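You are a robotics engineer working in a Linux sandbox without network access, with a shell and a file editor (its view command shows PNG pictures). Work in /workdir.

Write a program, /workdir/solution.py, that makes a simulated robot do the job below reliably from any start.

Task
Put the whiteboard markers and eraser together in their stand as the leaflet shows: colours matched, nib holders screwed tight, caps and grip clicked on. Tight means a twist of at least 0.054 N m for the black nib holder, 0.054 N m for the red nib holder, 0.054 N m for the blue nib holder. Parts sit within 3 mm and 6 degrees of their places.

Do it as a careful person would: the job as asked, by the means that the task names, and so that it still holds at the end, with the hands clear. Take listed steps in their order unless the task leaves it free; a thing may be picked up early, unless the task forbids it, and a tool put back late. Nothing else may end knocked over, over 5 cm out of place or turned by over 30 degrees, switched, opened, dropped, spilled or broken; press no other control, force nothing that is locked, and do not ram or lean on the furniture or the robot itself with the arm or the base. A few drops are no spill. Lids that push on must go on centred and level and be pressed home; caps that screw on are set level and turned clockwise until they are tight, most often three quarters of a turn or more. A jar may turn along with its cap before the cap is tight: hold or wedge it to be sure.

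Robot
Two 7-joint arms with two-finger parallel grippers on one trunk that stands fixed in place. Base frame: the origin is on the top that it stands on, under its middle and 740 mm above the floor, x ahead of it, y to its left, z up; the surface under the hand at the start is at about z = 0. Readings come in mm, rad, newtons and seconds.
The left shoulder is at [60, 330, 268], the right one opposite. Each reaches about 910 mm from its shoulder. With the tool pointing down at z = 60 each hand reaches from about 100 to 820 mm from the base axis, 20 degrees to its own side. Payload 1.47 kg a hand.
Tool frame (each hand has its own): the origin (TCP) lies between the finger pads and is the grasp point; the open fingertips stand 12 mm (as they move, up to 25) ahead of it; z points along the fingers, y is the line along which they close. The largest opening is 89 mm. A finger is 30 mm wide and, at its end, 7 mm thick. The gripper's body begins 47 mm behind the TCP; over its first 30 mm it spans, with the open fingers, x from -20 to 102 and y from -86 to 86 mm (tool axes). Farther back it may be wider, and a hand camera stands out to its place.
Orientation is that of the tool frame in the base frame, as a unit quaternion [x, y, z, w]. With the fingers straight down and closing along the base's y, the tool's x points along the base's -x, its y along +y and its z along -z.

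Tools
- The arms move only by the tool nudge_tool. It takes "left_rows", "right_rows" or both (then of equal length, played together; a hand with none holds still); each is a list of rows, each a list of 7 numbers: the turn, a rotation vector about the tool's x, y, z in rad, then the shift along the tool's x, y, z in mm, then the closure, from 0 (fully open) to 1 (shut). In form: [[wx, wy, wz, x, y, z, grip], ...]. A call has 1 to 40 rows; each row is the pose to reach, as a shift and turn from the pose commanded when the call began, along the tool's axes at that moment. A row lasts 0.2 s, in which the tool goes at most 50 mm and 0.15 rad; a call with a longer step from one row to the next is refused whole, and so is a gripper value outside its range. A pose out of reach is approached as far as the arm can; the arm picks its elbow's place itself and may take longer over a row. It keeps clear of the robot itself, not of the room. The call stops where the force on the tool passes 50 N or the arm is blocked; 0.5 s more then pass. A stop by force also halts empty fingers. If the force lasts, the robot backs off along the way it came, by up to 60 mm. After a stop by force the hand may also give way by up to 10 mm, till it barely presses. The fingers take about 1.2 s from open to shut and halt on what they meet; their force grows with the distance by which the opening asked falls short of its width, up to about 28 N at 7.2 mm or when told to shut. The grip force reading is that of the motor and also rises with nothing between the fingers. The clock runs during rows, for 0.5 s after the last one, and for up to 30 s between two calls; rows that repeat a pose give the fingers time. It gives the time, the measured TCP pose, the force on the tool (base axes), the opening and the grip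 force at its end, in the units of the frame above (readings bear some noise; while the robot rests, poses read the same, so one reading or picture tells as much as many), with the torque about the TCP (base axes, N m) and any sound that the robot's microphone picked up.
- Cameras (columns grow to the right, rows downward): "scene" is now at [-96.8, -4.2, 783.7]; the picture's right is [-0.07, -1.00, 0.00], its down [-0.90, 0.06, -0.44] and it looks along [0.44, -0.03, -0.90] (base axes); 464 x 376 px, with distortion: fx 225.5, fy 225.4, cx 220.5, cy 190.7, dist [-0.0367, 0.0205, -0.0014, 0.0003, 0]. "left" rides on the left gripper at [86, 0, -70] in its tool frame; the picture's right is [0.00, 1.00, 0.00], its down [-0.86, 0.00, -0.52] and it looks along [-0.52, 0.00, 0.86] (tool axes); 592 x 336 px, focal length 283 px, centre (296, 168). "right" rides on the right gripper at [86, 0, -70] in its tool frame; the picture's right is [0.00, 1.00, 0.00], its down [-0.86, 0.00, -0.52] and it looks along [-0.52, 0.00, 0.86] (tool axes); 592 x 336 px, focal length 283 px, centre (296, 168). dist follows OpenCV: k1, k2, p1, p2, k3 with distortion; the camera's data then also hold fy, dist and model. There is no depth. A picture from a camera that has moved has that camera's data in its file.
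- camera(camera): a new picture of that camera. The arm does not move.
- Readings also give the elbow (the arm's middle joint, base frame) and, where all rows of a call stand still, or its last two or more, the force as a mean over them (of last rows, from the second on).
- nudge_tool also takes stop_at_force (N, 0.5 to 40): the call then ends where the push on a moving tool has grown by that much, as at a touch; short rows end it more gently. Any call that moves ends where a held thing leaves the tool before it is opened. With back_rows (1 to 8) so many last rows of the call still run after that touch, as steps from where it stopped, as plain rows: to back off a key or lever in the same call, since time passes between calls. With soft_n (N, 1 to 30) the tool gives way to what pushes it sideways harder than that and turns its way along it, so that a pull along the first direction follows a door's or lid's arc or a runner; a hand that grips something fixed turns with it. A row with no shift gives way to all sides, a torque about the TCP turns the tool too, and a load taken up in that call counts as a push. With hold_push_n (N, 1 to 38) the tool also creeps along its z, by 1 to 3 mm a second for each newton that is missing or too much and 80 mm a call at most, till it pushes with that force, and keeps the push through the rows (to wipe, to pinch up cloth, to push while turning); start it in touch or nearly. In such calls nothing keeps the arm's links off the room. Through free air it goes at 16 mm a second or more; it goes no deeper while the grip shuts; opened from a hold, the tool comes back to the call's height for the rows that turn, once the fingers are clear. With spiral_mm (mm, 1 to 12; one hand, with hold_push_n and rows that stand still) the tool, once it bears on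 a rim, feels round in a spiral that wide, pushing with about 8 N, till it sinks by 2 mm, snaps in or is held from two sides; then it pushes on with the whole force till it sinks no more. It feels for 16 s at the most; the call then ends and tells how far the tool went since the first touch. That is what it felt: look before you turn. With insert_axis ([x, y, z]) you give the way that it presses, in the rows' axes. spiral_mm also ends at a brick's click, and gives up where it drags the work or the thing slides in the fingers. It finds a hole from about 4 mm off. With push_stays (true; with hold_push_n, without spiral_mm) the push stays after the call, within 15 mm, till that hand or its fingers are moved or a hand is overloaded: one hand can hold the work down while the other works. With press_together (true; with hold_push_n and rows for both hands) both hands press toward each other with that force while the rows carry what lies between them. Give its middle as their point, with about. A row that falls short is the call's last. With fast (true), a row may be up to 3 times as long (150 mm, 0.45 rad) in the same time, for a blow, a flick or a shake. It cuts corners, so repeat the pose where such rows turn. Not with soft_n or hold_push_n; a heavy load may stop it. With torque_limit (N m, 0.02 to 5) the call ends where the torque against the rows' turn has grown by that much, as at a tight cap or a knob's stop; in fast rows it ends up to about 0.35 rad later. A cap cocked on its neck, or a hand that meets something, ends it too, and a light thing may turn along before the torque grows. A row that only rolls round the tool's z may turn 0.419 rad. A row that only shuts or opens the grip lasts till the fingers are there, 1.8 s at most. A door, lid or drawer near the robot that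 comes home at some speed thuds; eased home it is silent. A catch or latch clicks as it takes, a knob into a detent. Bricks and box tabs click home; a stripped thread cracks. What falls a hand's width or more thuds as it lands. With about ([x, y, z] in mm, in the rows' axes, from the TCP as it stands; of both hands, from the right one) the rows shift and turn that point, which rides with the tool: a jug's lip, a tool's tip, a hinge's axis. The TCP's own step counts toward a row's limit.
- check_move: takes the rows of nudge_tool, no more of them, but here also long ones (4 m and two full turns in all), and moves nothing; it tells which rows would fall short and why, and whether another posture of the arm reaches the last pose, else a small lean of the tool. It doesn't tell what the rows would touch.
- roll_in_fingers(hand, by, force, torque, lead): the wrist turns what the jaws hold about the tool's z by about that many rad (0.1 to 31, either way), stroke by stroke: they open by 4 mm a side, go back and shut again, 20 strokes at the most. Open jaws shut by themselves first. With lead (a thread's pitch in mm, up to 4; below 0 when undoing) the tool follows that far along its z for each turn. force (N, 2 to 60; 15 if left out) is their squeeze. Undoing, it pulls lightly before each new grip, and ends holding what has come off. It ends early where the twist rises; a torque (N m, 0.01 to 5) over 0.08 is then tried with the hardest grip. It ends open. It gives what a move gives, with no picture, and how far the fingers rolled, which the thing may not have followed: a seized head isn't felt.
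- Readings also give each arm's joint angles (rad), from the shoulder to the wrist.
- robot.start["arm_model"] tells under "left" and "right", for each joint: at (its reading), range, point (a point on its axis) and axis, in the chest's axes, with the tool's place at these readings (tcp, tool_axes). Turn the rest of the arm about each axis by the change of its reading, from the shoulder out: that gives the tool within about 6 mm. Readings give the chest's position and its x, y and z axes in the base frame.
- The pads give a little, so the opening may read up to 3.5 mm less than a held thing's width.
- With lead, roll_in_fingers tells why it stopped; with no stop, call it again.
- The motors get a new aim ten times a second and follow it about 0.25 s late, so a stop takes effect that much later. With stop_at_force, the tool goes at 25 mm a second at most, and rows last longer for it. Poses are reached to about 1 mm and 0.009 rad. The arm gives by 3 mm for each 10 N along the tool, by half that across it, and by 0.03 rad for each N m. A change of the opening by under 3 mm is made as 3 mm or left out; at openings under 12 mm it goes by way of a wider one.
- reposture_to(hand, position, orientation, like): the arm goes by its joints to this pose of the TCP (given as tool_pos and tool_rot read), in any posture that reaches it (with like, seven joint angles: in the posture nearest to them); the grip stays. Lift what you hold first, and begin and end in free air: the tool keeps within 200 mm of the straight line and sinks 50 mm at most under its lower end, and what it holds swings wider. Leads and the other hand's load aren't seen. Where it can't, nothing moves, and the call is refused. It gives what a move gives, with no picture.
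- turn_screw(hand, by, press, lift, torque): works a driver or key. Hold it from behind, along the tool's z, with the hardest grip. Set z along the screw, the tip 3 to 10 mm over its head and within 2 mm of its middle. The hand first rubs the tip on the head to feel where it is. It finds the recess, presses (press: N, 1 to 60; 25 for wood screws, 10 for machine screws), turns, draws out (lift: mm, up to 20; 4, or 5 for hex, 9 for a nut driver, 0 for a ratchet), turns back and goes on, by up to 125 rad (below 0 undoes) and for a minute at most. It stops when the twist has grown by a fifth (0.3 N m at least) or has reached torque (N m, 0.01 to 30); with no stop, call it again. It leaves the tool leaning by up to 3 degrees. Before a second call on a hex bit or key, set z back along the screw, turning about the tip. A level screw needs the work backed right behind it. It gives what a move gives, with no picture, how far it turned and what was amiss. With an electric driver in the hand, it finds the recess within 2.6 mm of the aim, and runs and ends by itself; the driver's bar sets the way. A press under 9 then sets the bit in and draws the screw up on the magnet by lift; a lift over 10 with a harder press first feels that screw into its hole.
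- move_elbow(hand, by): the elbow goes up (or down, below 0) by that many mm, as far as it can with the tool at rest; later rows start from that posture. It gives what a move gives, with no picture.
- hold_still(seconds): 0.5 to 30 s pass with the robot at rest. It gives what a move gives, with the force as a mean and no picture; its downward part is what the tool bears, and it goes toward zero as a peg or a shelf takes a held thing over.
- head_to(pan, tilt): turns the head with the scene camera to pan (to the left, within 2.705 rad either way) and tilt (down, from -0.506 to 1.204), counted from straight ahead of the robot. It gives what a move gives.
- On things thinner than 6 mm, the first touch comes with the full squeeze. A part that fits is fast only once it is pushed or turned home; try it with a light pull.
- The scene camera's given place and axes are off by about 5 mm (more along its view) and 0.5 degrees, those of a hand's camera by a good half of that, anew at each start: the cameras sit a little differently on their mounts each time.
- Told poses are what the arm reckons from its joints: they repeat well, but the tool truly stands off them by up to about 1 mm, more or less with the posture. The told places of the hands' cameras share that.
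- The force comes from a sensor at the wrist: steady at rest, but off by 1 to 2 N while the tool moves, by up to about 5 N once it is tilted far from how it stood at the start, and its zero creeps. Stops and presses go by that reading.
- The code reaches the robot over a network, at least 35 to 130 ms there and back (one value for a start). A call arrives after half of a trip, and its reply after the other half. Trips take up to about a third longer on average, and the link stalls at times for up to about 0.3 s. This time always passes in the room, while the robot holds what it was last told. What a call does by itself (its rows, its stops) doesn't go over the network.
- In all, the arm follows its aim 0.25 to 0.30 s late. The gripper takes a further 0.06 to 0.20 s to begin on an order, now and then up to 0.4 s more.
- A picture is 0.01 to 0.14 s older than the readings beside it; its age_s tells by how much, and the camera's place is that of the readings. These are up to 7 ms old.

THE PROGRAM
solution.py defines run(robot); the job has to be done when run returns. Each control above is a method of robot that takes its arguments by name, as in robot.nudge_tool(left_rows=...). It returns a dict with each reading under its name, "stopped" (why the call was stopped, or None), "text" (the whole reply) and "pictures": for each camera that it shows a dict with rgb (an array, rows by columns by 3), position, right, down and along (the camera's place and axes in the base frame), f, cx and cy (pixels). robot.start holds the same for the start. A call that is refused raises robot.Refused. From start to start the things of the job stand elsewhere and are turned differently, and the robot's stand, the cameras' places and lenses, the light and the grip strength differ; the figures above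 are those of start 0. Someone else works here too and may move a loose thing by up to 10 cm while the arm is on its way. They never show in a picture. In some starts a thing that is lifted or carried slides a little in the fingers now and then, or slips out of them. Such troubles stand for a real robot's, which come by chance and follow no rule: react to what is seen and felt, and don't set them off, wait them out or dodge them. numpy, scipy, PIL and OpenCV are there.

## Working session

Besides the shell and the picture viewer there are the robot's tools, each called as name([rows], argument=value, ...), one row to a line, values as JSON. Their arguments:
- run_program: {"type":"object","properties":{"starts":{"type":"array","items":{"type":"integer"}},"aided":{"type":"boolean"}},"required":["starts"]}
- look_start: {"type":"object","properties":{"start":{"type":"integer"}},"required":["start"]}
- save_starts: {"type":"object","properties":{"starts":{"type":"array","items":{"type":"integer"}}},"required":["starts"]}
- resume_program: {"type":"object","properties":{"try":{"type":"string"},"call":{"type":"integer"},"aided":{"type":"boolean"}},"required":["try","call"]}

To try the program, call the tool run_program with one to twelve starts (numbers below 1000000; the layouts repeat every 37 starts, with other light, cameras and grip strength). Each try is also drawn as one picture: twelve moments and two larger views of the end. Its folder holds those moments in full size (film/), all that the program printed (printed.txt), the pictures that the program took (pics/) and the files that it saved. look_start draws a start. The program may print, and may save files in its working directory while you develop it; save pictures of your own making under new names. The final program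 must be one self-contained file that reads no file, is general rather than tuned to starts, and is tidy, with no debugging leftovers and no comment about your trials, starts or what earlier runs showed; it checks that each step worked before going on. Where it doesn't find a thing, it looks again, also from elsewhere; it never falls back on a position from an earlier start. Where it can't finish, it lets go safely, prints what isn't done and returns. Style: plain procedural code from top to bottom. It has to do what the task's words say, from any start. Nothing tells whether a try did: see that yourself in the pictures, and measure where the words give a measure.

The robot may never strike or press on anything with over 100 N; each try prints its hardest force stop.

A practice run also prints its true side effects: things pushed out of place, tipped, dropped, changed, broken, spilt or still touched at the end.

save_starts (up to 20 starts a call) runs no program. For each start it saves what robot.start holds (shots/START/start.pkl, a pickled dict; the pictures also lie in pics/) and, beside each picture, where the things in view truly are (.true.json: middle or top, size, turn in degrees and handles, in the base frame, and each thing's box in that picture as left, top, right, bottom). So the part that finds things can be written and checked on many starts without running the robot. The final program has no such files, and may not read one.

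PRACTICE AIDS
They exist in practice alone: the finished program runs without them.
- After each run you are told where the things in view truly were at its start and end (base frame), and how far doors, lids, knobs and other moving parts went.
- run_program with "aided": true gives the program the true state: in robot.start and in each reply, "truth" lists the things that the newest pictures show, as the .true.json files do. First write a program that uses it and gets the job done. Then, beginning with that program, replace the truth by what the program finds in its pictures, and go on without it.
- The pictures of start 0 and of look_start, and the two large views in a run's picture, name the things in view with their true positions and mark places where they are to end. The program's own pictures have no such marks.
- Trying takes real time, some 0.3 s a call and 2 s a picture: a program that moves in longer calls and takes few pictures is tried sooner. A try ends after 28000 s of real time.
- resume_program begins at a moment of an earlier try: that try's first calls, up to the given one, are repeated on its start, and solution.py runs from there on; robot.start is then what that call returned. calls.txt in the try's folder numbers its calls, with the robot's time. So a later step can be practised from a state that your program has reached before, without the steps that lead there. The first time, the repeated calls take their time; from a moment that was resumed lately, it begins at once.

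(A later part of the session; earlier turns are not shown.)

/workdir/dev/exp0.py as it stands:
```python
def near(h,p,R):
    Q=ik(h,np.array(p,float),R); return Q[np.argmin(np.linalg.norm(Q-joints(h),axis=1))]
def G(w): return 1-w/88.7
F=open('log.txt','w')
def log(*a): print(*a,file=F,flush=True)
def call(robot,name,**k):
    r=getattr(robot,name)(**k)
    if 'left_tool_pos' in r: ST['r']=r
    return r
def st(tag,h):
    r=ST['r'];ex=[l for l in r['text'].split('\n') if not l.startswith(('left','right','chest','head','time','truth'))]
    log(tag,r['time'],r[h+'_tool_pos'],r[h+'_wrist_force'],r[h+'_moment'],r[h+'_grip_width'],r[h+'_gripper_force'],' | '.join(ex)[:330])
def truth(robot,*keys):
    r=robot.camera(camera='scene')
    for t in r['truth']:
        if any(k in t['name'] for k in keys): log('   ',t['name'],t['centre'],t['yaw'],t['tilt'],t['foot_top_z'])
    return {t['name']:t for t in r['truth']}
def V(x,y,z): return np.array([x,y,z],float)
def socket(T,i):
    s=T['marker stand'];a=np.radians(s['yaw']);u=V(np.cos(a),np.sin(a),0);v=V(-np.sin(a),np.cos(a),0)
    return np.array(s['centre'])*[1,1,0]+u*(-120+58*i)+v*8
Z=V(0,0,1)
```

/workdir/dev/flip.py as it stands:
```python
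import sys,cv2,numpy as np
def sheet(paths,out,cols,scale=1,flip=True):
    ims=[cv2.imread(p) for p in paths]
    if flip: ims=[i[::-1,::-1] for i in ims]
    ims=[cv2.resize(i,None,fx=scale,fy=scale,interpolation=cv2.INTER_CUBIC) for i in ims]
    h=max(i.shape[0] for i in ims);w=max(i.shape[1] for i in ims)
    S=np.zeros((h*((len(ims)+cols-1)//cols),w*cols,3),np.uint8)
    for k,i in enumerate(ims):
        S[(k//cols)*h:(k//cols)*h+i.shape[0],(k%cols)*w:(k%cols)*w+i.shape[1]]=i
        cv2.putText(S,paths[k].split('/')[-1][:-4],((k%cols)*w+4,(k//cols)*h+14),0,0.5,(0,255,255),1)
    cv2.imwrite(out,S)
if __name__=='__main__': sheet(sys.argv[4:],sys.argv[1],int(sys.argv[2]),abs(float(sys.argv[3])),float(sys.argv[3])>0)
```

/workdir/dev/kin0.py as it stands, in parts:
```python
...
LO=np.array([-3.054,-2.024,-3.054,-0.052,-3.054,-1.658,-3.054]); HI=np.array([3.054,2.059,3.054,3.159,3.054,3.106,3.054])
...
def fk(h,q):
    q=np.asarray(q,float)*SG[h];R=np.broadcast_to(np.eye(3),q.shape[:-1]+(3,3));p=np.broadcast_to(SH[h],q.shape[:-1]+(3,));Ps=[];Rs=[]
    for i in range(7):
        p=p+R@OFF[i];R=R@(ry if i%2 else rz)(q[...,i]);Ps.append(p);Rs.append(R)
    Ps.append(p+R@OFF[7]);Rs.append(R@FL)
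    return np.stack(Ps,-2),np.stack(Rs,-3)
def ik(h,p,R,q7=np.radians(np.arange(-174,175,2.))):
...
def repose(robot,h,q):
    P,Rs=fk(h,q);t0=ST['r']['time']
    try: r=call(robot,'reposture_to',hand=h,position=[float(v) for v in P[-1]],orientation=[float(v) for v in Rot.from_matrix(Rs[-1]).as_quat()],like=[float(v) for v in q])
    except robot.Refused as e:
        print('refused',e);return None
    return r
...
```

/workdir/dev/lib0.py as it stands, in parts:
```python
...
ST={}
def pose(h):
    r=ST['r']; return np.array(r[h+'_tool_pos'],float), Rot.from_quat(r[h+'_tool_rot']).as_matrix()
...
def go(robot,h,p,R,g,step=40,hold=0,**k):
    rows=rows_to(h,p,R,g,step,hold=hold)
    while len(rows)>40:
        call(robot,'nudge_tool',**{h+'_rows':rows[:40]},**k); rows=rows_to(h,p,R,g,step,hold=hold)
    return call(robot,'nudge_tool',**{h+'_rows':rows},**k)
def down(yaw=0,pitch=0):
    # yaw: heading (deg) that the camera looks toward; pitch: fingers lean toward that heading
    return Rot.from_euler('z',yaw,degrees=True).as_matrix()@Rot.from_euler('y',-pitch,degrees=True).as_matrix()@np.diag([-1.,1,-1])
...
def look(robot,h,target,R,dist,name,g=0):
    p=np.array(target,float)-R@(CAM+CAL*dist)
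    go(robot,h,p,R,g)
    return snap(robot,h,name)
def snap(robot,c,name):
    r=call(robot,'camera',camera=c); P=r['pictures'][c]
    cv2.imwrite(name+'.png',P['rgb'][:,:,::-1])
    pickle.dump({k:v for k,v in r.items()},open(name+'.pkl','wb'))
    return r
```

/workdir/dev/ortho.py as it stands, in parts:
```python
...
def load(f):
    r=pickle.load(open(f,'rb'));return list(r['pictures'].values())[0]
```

resume_program(try="009_start2", call=198, aided=true)

```text
start 2: the program ran to its end; ended at 354 s after 81 calls; force stops 0; side effects: none; picture: runs/012_start2/film.png
truly, at the start (base frame, mm): marker stand middle [262.0, 80.0, 18.0], turned -87.0 degrees; black marker barrel middle [245.0, 366.0, 48.0], turned -106.0 degrees; black ink cartridge middle [283.0, 297.0, 49.0], turned -106.0 degrees; red marker barrel middle [229.0, 313.0, 48.0], turned -106.0 degrees; red ink cartridge middle [314.0, 402.0, 49.0], turned -106.0 degrees; blue marker barrel middle [261.0, 418.0, 48.0], turned -106.0 degrees; blue ink cartridge middle [299.0, 350.0, 49.0], turned -106.0 degrees; felt pad middle [411.0, 86.0, 9.0], turned -159.0 degrees; black nib holder middle [204.0, -290.0, 9.0], turned -76.0 degrees; black marker cap middle [195.0, -205.0, 11.0], turned -133.0 degrees; red nib holder middle [261.0, -195.0, 9.0], turned 86.0 degrees; red marker cap middle [273.0, -307.0, 11.0], turned -6.0 degrees; blue nib holder middle [343.0, -353.0, 9.0], turned -92.0 degrees; eraser grip middle [413.0, -55.0, 10.0], turned 1.0 degrees; leaflet middle [604.0, -14.0, 133.0], turned -86.0 degrees; refill rack middle [272.0, 358.0, 15.0], turned -106.0 degrees
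truly, at the end (base frame, mm): marker stand middle [262.0, 80.0, 18.0], turned -87.0 degrees; black marker barrel middle [264.0, 200.0, 51.0], turned -106.0 degrees; black ink cartridge middle [264.0, 201.0, 56.0], turned -99.0 degrees; red marker barrel middle [229.0, 312.0, 48.0], turned -106.0 degrees; red ink cartridge middle [267.0, 143.0, 52.0], turned -124.0 degrees; blue marker barrel middle [270.0, 84.0, 51.0], turned -136.0 degrees; felt pad middle [411.0, 86.0, 9.0], turned -159.0 degrees; black nib holder middle [204.0, -290.0, 9.0], turned -76.0 degrees; black marker cap middle [195.0, -205.0, 11.0], turned -133.0 degrees; red nib holder middle [261.0, -195.0, 9.0], turned 86.0 degrees; red marker cap middle [273.0, -307.0, 11.0], turned -6.0 degrees; blue nib holder middle [270.0, 84.0, 110.0], turned -155.0 degrees; eraser grip middle [413.0, -55.0, 10.0], turned 1.0 degrees; refill rack middle [272.0, 357.0, 15.0], turned -106.0 degrees; leaflet middle [604.0, -14.0, 133.0], turned -86.0 degrees
```

```bash
cd /workdir/runs/012_start2; cut -c1-190 log.txt; tail -1 calls.txt
```

```text
push 22 [272.5, 89.0, 119.4] [-0.8, -3.0, 21.5] [-0.14, 0.07, 0.0] barrel 151.0 4 rel -8.0 
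 step [272.4, 88.7, 118.1] [0.2, -2.6, 19.2] [-0.12, -0.01, 0.07] barrel 150.0 3 rel -8.0 
 step [272.7, 88.9, 117.9] [-0.1, -2.9, 21.0] [-0.16, -0.01, 0.04] barrel 149.0 4 rel -12.0 
 step [272.8, 88.5, 117.6] [0.0, -3.4, 21.0] [-0.18, 0.01, 0.05] barrel 148.0 4 rel -16.0 
 step [272.9, 88.2, 117.5] [-0.3, -4.5, 21.4] [-0.3, -0.07, 0.06] barrel 146.0 4 rel -20.0 
 step [273.0, 88.2, 117.3] [-0.9, -5.3, 21.8] [-0.26, -0.12, 0.06] barrel 145.0 3 rel -24.0 
 step [272.7, 88.0, 117.1] [-0.7, -5.0, 21.7] [-0.32, -0.05, 0.06] barrel 142.0 3 rel -26.0 
 long [272.1, 87.2, 115.9] [-1.6, -5.6, 21.2] [-0.47, 0.12, 0.07] barrel 110.0 3 rel -27.0 
 fast [271.3, 87.9, 115.6] [-1.5, -6.2, 20.4] [-0.24, 0.32, 0.09] barrel 58.0 4 rel -26.0 
push 30 [273.8, 89.3, 115.1] [1.0, -4.9, 29.3] [-0.26, -0.01, 0.02] barrel 58.0 4 rel -27.0 
 step [273.5, 88.4, 111.9] [2.2, -3.4, 23.8] [-0.21, -0.02, 0.09] barrel 55.0 3 rel -26.0 
 step [274.0, 88.1, 111.6] [0.1, -6.1, 29.6] [-0.32, -0.08, 0.15] barrel 52.0 3 rel -27.0 
 step [273.7, 88.3, 111.5] [-0.1, -6.2, 29.8] [-0.37, -0.05, 0.16] barrel 47.0 3 rel -27.0 
 step [273.7, 88.1, 111.2] [1.4, -7.2, 29.2] [-0.39, -0.02, 0.11] barrel 42.0 3 rel -27.0 
 step [274.5, 87.4, 111.1] [1.4, -7.0, 29.9] [-0.45, -0.01, 0.11] barrel 36.0 3 rel -26.0 
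 step [274.6, 87.1, 111.2] [2.1, -8.4, 30.2] [-0.48, -0.09, 0.16] barrel 31.0 3 rel -27.0 
 long [272.5, 85.5, 111.0] [-1.4, -10.4, 30.5] [-0.62, 0.2, 0.13] barrel -4.0 2 rel -26.0 
 fast [270.1, 86.6, 107.4] [-3.0, -5.8, 21.4] [-0.24, 0.27, 0.09] barrel -47.0 3 rel -27.0 
push 37 [272.6, 89.6, 111.1] [-2.6, -8.3, 37.8] [-0.38, 0.05, -0.01] barrel -48.0 3 rel -26.0 
 step [273.6, 89.4, 111.0] [-2.6, -8.1, 38.0] [-0.39, -0.01, 0.1] barrel -52.0 3 rel -27.0 
 step [274.1, 89.2, 111.0] [-0.6, -9.0, 37.9] [-0.51, -0.09, 0.14] barrel -57.0 3 rel -27.0 
 step [273.8, 89.0, 110.8] [-0.9, -9.0, 35.2] [-0.37, -0.02, 0.13] barrel -62.0 3 rel -27.0 
 step [273.2, 87.8, 102.9] [0.9, -3.8, 22.0] [-0.32, -0.12, 0.02] barrel -64.0 2 rel -27.0 
 step [274.0, 87.2, 96.0] [0.5, -5.4, 24.3] [-0.42, -0.02, 0.0] barrel -65.0 1 rel -26.0 
 step [274.2, 86.5, 89.2] [1.7, -8.0, 25.8] [-0.59, -0.08, 0.05] barrel -64.0 1 rel -27.0 
 long [274.1, 84.3, 85.0] [-2.2, -18.5, 37.1] [-0.83, 0.26, 0.18] barrel -96.0 1 rel -27.0 
 fast [270.5, 82.8, 84.3] [-7.0, -20.3, 37.3] [-0.7, 0.46, 0.18] barrel -148.0 1 rel -26.0 
 undo [271.8, 88.0, 119.0] [-0.8, -2.3, 18.9] [-0.17, 0.01, -0.01] barrel -144.0 2 rel -26.0 
 undo [272.3, 89.6, 116.0] [-1.1, -3.5, 23.9] [-0.12, 0.04, -0.04] barrel -143.0 3 rel -26.0 
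 undo [272.2, 89.8, 112.9] [-2.3, -2.4, 23.6] [-0.05, -0.03, -0.04] barrel -140.0 3 rel -25.0 
 undo [272.0, 90.4, 111.8] [-3.4, -4.4, 30.0] [-0.22, 0.08, -0.06] barrel -139.0 3 rel -21.0 
 undo [271.3, 90.6, 111.9] [-4.4, -5.2, 32.8] [-0.19, 0.16, -0.04] barrel -136.0 3 rel -18.0 
279 353.5 s nudge_tool
```

```bash
cd /workdir
cat dev/lib0.py dev/kin0.py dev/exp0.py > solution.py; cat >> solution.py <<'E'
def tw(robot,h,tag):
    r=robot.camera(camera=h);T={t['name']:t for t in r['truth']};b=T['blue marker barrel'];n=T['blue nib holder'];r=ST['r']
    log(tag,r[h+'_tool_pos'],r[h+'_wrist_force'],r[h+'_moment'],r[h+'_grip_width'],'barrel',b['yaw'],b['tilt'],'rel',(n['yaw']-b['yaw']+180)%360-180)
def best(h,p,R):
    Q=ik(h,p,R);P=fk(h,Q)[0]
    return Q[np.argmin(-P[:,3,2]/200+(((Q-(LO+HI)/2)/(HI-LO)*2)**4).sum(1))]
def run(robot):
    np.set_printoptions(precision=2,suppress=True,linewidth=150)
    call(robot,'hold_still',seconds=0.5);h='right'
    s=V(269.8,84.6,0);p=s+Z*133;R=pose(h)[1]
    go(robot,h,p,R,G(36));go(robot,h,p,R,1)
    for f in(20,28):
      call(robot,'nudge_tool',right_rows=[[0,0,0,0,0,0,1]]*8,hold_push_n=f);tw(robot,h,'push %d'%f)
      for i in range(4):
        call(robot,'nudge_tool',right_rows=[[0,0,0.1*(j+1),0,0,0,1] for j in range(3)],hold_push_n=f);tw(robot,h,' step')
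    call(robot,'nudge_tool',right_rows=[[0,0,0,0,0,-10,1]]*2);st('ease',h)
    p1,R1=pose(h);go(robot,h,p1,R1,G(36));go(robot,h,s+Z*280,R1,G(40))
    T=truth(robot,'red marker cap','felt','grip')
    n=T['red marker cap'];y=np.radians(n['yaw']);a=V(np.cos(y),np.sin(y),0);B=np.array(n['centre'])*[1,1,0]+Z*10.5-18*a
    th=45;R=down(n['yaw'],-th);C=(B+a*24)*[1,1,0]+Z*1.8;p=C-R@V(-15,0,25.3)
    repose(robot,h,best(h,p+Z*150,R));go(robot,h,p+Z*50,R,G(45));go(robot,h,p,R,G(45),step=15);st('at',h);log(p);go(robot,h,p,R,1);st('grip',h)
    go(robot,h,p+Z*200,R,1);snap(robot,h,'c1')
    Bt=R.T@(B-p);R2=down(40,90-th);p2=s+Z*136-R2@Bt
    repose(robot,h,best(h,p2+Z*60,R2));go(robot,h,p2,R2,1);snap(robot,h,'c2')
    go(robot,h,p2-Z*35,R2,1,step=2,stop_at_force=3);st('down',h);log('base',pose(h)[0]+R2@Bt);snap(robot,h,'c3');truth(robot,'red marker cap')
    p=pose(h)[0];go(robot,h,p,R2,G(40));go(robot,h,p-R2[:,2]*50+Z*30,R2,G(40));truth(robot,'red marker cap')
    R=down(40);go(robot,h,s+Z*200,R,G(40));go(robot,h,s+Z*185,R,1);snap(robot,h,'c4')
    go(robot,h,s+Z*150,R,1,step=2,stop_at_force=3);st('touch',h)
    for f in(10,20,30,38):
        call(robot,'nudge_tool',right_rows=[[0,0,0,0,0,0,1]]*6,hold_push_n=f);st('press',h)
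    go(robot,h,s+Z*240,R,G(60));truth(robot,'red marker cap');snap(robot,h,'c5')
    u=V(np.cos(np.radians(-87)),np.sin(np.radians(-87)),0);t=V(262,80.5,0)+88*u
    for name,ztip,zend in(('felt pad',6.5,30),('eraser grip',5,44)):
        n=T[name];c=np.array(n['centre'])*[1,1,0];yy=n['yaw']%180-(180 if n['yaw']%180>120 else 0);R=down(yy);zt=ztip+23.6
        go(robot,h,c+Z*240,R,G(64));go(robot,h,c+Z*zt,R,G(64));st('at',h);go(robot,h,c+Z*zt,R,1);st('grip',h)
        go(robot,h,c+Z*150,R,1);R=down(93);go(robot,h,t+Z*150,R,1);go(robot,h,t+Z*(zt+zend+12),R,1);snap(robot,h,name[0]+'1')
        go(robot,h,t+Z*(zt+zend-6),R,1,step=2,stop_at_force=3);st('down',h);truth(robot,name);snap(robot,h,name[0]+'2')
        for f in ((8,) if name[0]=='f' else (10,20,30)):
            call(robot,'nudge_tool',right_rows=[[0,0,0,0,0,0,1]]*6,hold_push_n=f);st('press',h)
        call(robot,'nudge_tool',right_rows=[[0,0,0,0,0,0,1]]*6,hold_push_n=1)
        p=pose(h)[0];go(robot,h,p,R,G(60));go(robot,h,t+Z*240,R,G(60));truth(robot,name)
    look(robot,h,t+Z*50,down(20,20),150,'e3')
E
```

```text
(no output)
```

resume_program(try="009_start2", call=198, aided=true)

```text
start 2: the program ran to its end; ended at 383 s after 87 calls; force stops 0; side effects: none; picture: runs/013_start2/film.png
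truly, at the start (base frame, mm): marker stand middle [262.0, 80.0, 18.0], turned -87.0 degrees; black marker barrel middle [245.0, 366.0, 48.0], turned -106.0 degrees; black ink cartridge middle [283.0, 297.0, 49.0], turned -106.0 degrees; red marker barrel middle [229.0, 313.0, 48.0], turned -106.0 degrees; red ink cartridge middle [314.0, 402.0, 49.0], turned -106.0 degrees; blue marker barrel middle [261.0, 418.0, 48.0], turned -106.0 degrees; blue ink cartridge middle [299.0, 350.0, 49.0], turned -106.0 degrees; felt pad middle [411.0, 86.0, 9.0], turned -159.0 degrees; black nib holder middle [204.0, -290.0, 9.0], turned -76.0 degrees; black marker cap middle [195.0, -205.0, 11.0], turned -133.0 degrees; red nib holder middle [261.0, -195.0, 9.0], turned 86.0 degrees; red marker cap middle [273.0, -307.0, 11.0], turned -6.0 degrees; blue nib holder middle [343.0, -353.0, 9.0], turned -92.0 degrees; eraser grip middle [413.0, -55.0, 10.0], turned 1.0 degrees; leaflet middle [604.0, -14.0, 133.0], turned -86.0 degrees; refill rack middle [272.0, 358.0, 15.0], turned -106.0 degrees
truly, at the end (base frame, mm): marker stand middle [262.0, 80.0, 18.0], turned -87.0 degrees; black marker barrel middle [264.0, 200.0, 51.0], turned -106.0 degrees; black ink cartridge middle [264.0, 201.0, 56.0], turned -99.0 degrees; red marker barrel middle [229.0, 312.0, 48.0], turned -106.0 degrees; red ink cartridge middle [267.0, 143.0, 52.0], turned -124.0 degrees; blue marker barrel middle [270.0, 84.0, 51.0], turned 40.0 degrees; felt pad middle [267.0, -7.0, 40.0], turned -87.0 degrees; black nib holder middle [204.0, -290.0, 9.0], turned -76.0 degrees; black marker cap middle [195.0, -205.0, 11.0], turned -133.0 degrees; red nib holder middle [261.0, -195.0, 9.0], turned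 86.0 degrees; red marker cap middle [474.0, 195.0, 10.0], turned -152.0 degrees; blue nib holder middle [270.0, 84.0, 110.0], turned 13.0 degrees; eraser grip middle [267.0, -7.0, 55.0], turned 93.0 degrees; refill rack middle [272.0, 357.0, 15.0], turned -106.0 degrees; leaflet middle [604.0, -14.0, 133.0], turned -86.0 degrees
```

```bash
cd /workdir/runs/013_start2; cut -c1-200 log.txt; tail -1 calls.txt; python3 ../../dev/flip.py ../../view/a.png 3 1.1 c[2-5].png f[12].png e[123].png
```

```text
push 20 [272.3, 88.6, 131.8] [-0.4, -1.8, 19.5] [-0.14, 0.06, 0.0] 14.4 barrel 151.0 3 rel -8.0
 step [272.7, 88.6, 131.4] [0.0, -1.8, 19.1] [-0.16, -0.02, 0.05] 14.4 barrel 148.0 3 rel -19.0
 step [272.1, 88.0, 130.7] [-0.8, -3.4, 19.7] [-0.29, 0.0, 0.05] 14.4 barrel 143.0 3 rel -27.0
 step [272.7, 87.5, 130.5] [0.4, -4.4, 20.6] [-0.41, 0.06, 0.05] 14.4 barrel 126.0 3 rel -27.0
 step [272.1, 87.3, 130.4] [-0.6, -3.8, 18.3] [-0.34, 0.06, 0.05] 14.4 barrel 109.0 2 rel -26.0
push 28 [272.1, 88.7, 130.1] [-2.7, -5.3, 27.5] [-0.38, 0.19, 0.0] 14.8 barrel 109.0 3 rel -27.0
 step [272.0, 87.8, 129.9] [-2.1, -7.0, 28.3] [-0.54, 0.31, 0.08] 14.8 barrel 93.0 3 rel -26.0
 step [271.9, 88.1, 129.7] [-1.9, -5.5, 25.8] [-0.41, 0.39, 0.1] 14.4 barrel 76.0 3 rel -27.0
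 step [271.9, 88.7, 129.6] [-1.6, -6.0, 28.0] [-0.41, 0.35, 0.08] 14.4 barrel 59.0 4 rel -27.0
 step [271.4, 88.7, 129.7] [-3.1, -6.3, 27.0] [-0.24, 0.32, 0.03] 14.4 barrel 41.0 4 rel -26.0
ease 301.5 [271.2, 87.4, 130.0] [-0.4, -0.9, 9.6] [-0.01, 0.19, 0.0] 14.4 28.3 
    felt pad [411.0, 86.0, 9.0] -159.0 0 [0.0, 18.0]
    red marker cap [273.0, -307.0, 11.0] -6.0 90 [0.0, 21.0]
    eraser grip [413.0, -55.0, 10.0] 1.0 0 [0.0, 20.0]
at 310.8 [286.7, -308.6, 30.5] [0.5, 1.0, -0.5] [-0.09, 0.11, 0.11] 44.8 0.0 
[ 286.21 -308.39   30.3 ]
grip 312.1 [286.5, -308.5, 30.5] [0.6, 0.7, -0.6] [-0.06, 0.15, 0.09] 20.9 26.9 
down 319.1 [254.4, 72.2, 162.9] [0.2, -0.9, 0.4] [0.13, -0.02, 0.08] 20.9 27.6 stopped in row 5 (right hand): the force on the tool changed by as much as was asked; the commanded pose now lies on the 
base [269.56  84.92 131.62]
    red marker cap [270.0, 85.0, 150.0] -140.0 180 [132.0, 168.0]
    red marker cap [474.0, 195.0, 10.0] -152.0 89 [-5.0, 25.0]
touch 329.1 [270.4, 85.0, 156.2] [-0.1, 0.3, 1.0] [-0.06, -0.02, 0.0] 0.0 22.7 stopped in row 18 (right hand): the force on the tool changed by as much as was asked; the commanded pose now lies on the
press 330.9 [271.2, 86.8, 155.7] [0.0, 0.3, 9.6] [-0.08, 0.02, 0.0] 0.0 22.0 
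press 332.7 [272.1, 89.3, 155.5] [0.5, -0.7, 20.0] [-0.08, 0.02, 0.0] 0.0 21.9 
press 334.5 [273.2, 90.9, 155.2] [0.3, -2.2, 29.8] [-0.07, 0.05, -0.01] 0.0 22.2 
press 336.2 [274.5, 92.1, 155.1] [-0.4, -4.5, 38.2] [-0.12, 0.1, -0.01] 0.0 22.1 
    red marker cap [474.0, 195.0, 10.0] -152.0 89 [-5.0, 25.0]
at 340.9 [410.4, 87.3, 29.7] [-0.6, 0.0, 0.0] [0.0, -0.08, 0.01] 64.1 0.1 
grip 342.2 [411.1, 86.0, 30.9] [-0.5, 0.0, 1.3] [0.01, -0.07, 0.0] 43.9 27.4 
down 349.4 [266.0, -7.5, 62.1] [-0.7, -0.2, 0.3] [0.01, -0.09, 0.0] 43.9 27.3 stopped in row 7 (right hand): the force on the tool changed by as much as was asked; the commanded pose now lies on the r
    felt pad [266.0, -7.0, 40.0] -87.0 0 [31.0, 49.0]
press 351.3 [267.0, -7.1, 62.1] [0.7, -6.6, 9.9] [0.25, 0.2, 0.09] 43.9 27.3 
    felt pad [267.0, -7.0, 40.0] -87.0 0 [31.0, 49.0]
at 360.9 [414.1, -55.0, 28.6] [-0.3, -0.3, -0.2] [0.04, -0.05, 0.0] 64.1 0.0 
grip 362.4 [412.8, -54.8, 29.0] [-0.4, 0.3, 0.0] [-0.04, -0.06, -0.01] 43.9 26.8 
down 370.0 [266.8, -7.5, 74.8] [-0.1, 0.4, 0.0] [-0.02, -0.01, 0.0] 43.9 27.3 stopped in row 8 (right hand): the force on the tool changed by as much as was asked; the commanded pose now lies on the r
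    eraser grip [267.0, -7.0, 56.0] 93.0 0 [46.0, 67.0]
press 371.9 [266.9, -7.0, 74.6] [-1.4, -2.3, 11.0] [-0.09, 0.07, -0.06] 43.9 27.8 
press 373.7 [266.9, -6.9, 74.3] [-2.4, -6.5, 21.0] [-0.19, 0.12, -0.11] 43.9 27.3 
press 375.5 [266.6, -7.0, 73.2] [-3.1, -10.8, 29.5] [-0.28, 0.21, -0.1] 43.9 27.5 heard: snap
    eraser grip [267.0, -7.0, 55.0] 93.0 0 [45.0, 65.0]
285 382.9 s camera
```

View /workdir/view/a.png

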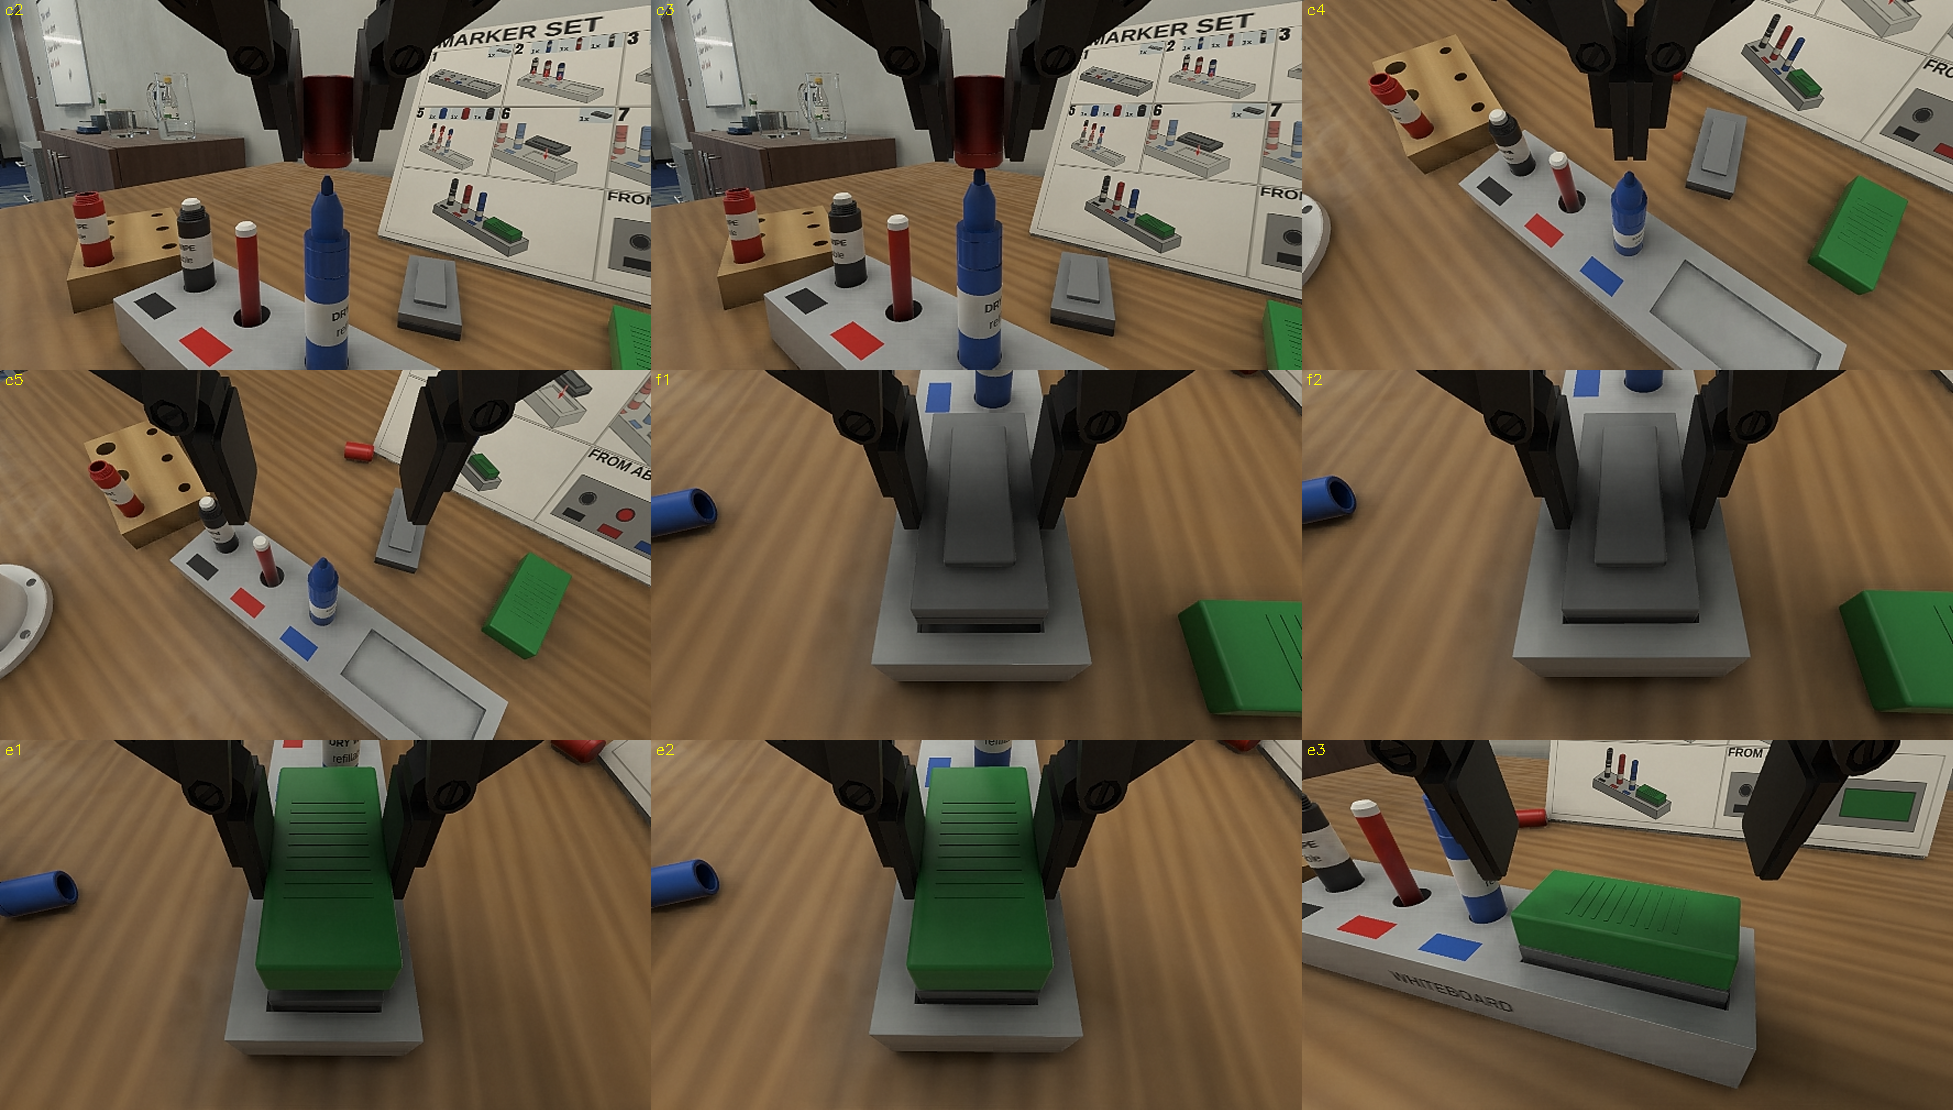

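```bash
cd /workdir
python3 - <<'E'
s=open('/workdir/solution.py').read()
s=s[:s.index("    u=V(np.cos(np.radians(-87))")]
s=s.replace("red marker cap","black marker cap").replace("n=T['black marker cap'];","n=T['black marker cap'];n['yaw']+=180;")
s=s.replace("for f in(20,28):","for f in(34,):").replace("""    for f in(10,20,30,38):
        call(robot,'nudge_tool',right_rows=[[0,0,0,0,0,0,1]]*6,hold_push_n=f);st('press',h)""","""    p0=pose(h)[0]
    for k in range(8):
        d=R.T@((p0-pose(h)[0])*[1,1,0]+V(-.45,-.89,0)*1.1-Z*1.6)
        r=call(robot,'nudge_tool',right_rows=[[0,0,0,*map(float,d),1]]*2);st('press',h)
        if 'heard' in r['text']: break""").replace("s+Z*185","s+Z*195")
s+="    look(robot,h,s+Z*110,down(20,45),130,'c6')\n"
open('/workdir/solution.py','w').write(s)
E
```

```text
(no output)
```

resume_program(try="009_start2", call=198, aided=true)

```text
start 2: the program ran to its end; ended at 341 s after 48 calls; force stops 0; side effects: none; picture: runs/014_start2/film.png
truly, at the start (base frame, mm): marker stand middle [262.0, 80.0, 18.0], turned -87.0 degrees; black marker barrel middle [245.0, 366.0, 48.0], turned -106.0 degrees; black ink cartridge middle [283.0, 297.0, 49.0], turned -106.0 degrees; red marker barrel middle [229.0, 313.0, 48.0], turned -106.0 degrees; red ink cartridge middle [314.0, 402.0, 49.0], turned -106.0 degrees; blue marker barrel middle [261.0, 418.0, 48.0], turned -106.0 degrees; blue ink cartridge middle [299.0, 350.0, 49.0], turned -106.0 degrees; felt pad middle [411.0, 86.0, 9.0], turned -159.0 degrees; black nib holder middle [204.0, -290.0, 9.0], turned -76.0 degrees; black marker cap middle [195.0, -205.0, 11.0], turned -133.0 degrees; red nib holder middle [261.0, -195.0, 9.0], turned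 86.0 degrees; red marker cap middle [273.0, -307.0, 11.0], turned -6.0 degrees; blue nib holder middle [343.0, -353.0, 9.0], turned -92.0 degrees; eraser grip middle [413.0, -55.0, 10.0], turned 1.0 degrees; leaflet middle [604.0, -14.0, 133.0], turned -86.0 degrees; refill rack middle [272.0, 358.0, 15.0], turned -106.0 degrees
truly, at the end (base frame, mm): marker stand middle [262.0, 80.0, 18.0], turned -87.0 degrees; black marker barrel middle [264.0, 200.0, 51.0], turned -106.0 degrees; black ink cartridge middle [264.0, 201.0, 56.0], turned -99.0 degrees; red marker barrel middle [229.0, 312.0, 48.0], turned -106.0 degrees; red ink cartridge middle [267.0, 143.0, 52.0], turned -124.0 degrees; blue marker barrel middle [269.0, 85.0, 51.0], turned 110.0 degrees; felt pad middle [411.0, 86.0, 9.0], turned -159.0 degrees; black nib holder middle [204.0, -290.0, 9.0], turned -76.0 degrees; black marker cap middle [269.0, 85.0, 123.0], turned -142.0 degrees; red nib holder middle [261.0, -195.0, 9.0], turned 86.0 degrees; red marker cap middle [273.0, -307.0, 11.0], turned -6.0 degrees; blue nib holder middle [269.0, 85.0, 110.0], turned 83.0 degrees; eraser grip middle [413.0, -55.0, 10.0], turned 1.0 degrees; refill rack middle [272.0, 357.0, 15.0], turned -106.0 degrees; leaflet middle [604.0, -14.0, 133.0], turned -86.0 degrees
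```

```bash
cd /workdir/runs/014_start2; cut -c1-200 log.txt; tail -1 calls.txt; python3 ../../dev/flip.py ../../view/a.png 3 1.1 c[1-6].png
```

```text
push 34 [273.2, 90.2, 130.5] [-2.5, -5.9, 33.8] [-0.25, 0.12, -0.01] 14.4 barrel 151.0 4 rel -8.0
 step [273.5, 89.8, 130.3] [-1.5, -6.6, 33.1] [-0.38, -0.04, 0.08] 14.4 barrel 150.0 4 rel -24.0
 step [272.9, 89.0, 130.0] [-1.6, -7.5, 33.3] [-0.58, 0.03, 0.11] 14.4 barrel 140.0 3 rel -27.0
 step [273.3, 88.4, 129.7] [-0.6, -8.0, 33.8] [-0.72, 0.16, 0.13] 14.4 barrel 128.0 3 rel -27.0
 step [272.9, 87.7, 129.7] [-2.6, -8.7, 34.4] [-0.75, 0.29, 0.1] 14.4 barrel 111.0 3 rel -27.0
ease 294.0 [271.8, 86.7, 130.0] [0.4, -3.5, 14.8] [-0.36, 0.13, 0.01] 14.4 28.2 
    felt pad [411.0, 86.0, 9.0] -159.0 0 [0.0, 18.0]
    black marker cap [195.0, -205.0, 11.0] -133.0 90 [0.0, 21.0]
    eraser grip [413.0, -55.0, 10.0] 1.0 0 [0.0, 20.0]
at 305.8 [204.8, -195.3, 31.2] [0.4, 1.2, 0.3] [-0.11, 0.01, 0.06] 44.8 0.0 
[ 204.06 -195.29   30.3 ]
grip 307.1 [203.5, -195.2, 30.2] [0.3, 1.4, 0.0] [-0.13, 0.04, 0.08] 20.9 28.2 
down 320.6 [255.3, 72.8, 137.7] [-0.3, -1.0, 0.8] [0.12, -0.04, 0.06] 20.9 27.8 stopped in row 18 (right hand): the force on the tool changed by as much as was asked; the commanded pose now lies on th
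base [270.46  85.52 106.42]
    black marker cap [270.0, 85.0, 124.0] -140.0 0 [106.0, 143.0]
    black marker cap [270.0, 85.0, 124.0] -141.0 0 [106.0, 142.0]
touch 330.1 [269.6, 84.3, 166.6] [0.0, 0.5, 0.1] [-0.09, 0.01, 0.0] 0.0 21.7 stopped in row 17 (right hand): the force on the tool changed by as much as was asked; the commanded pose now lies on the r
press 331.1 [269.1, 83.9, 166.5] [0.4, 0.3, 2.6] [-0.05, 0.05, 0.0] 0.0 21.6 
press 332.1 [269.6, 84.0, 166.4] [0.2, 0.1, 4.2] [-0.03, 0.04, 0.0] 0.0 22.2 
press 333.1 [269.6, 83.8, 166.3] [0.1, 0.1, 6.9] [-0.04, 0.04, 0.0] 0.0 22.6 
press 334.1 [268.9, 83.9, 166.2] [0.3, 0.2, 8.8] [-0.06, 0.03, 0.0] 0.0 21.8 
press 335.1 [269.3, 84.2, 165.9] [0.3, 0.1, 11.8] [-0.06, 0.06, 0.0] 0.0 21.9 
press 336.1 [269.1, 83.7, 166.0] [0.6, 0.0, 13.5] [0.0, 0.08, -0.01] 0.0 22.1 
press 337.1 [269.2, 83.6, 165.0] [-0.2, 0.2, 14.8] [-0.12, 0.06, 0.0] 0.0 22.2 heard: snap
    black marker cap [269.0, 85.0, 123.0] -142.0 0 [105.0, 141.0]
246 340.8 s camera
```

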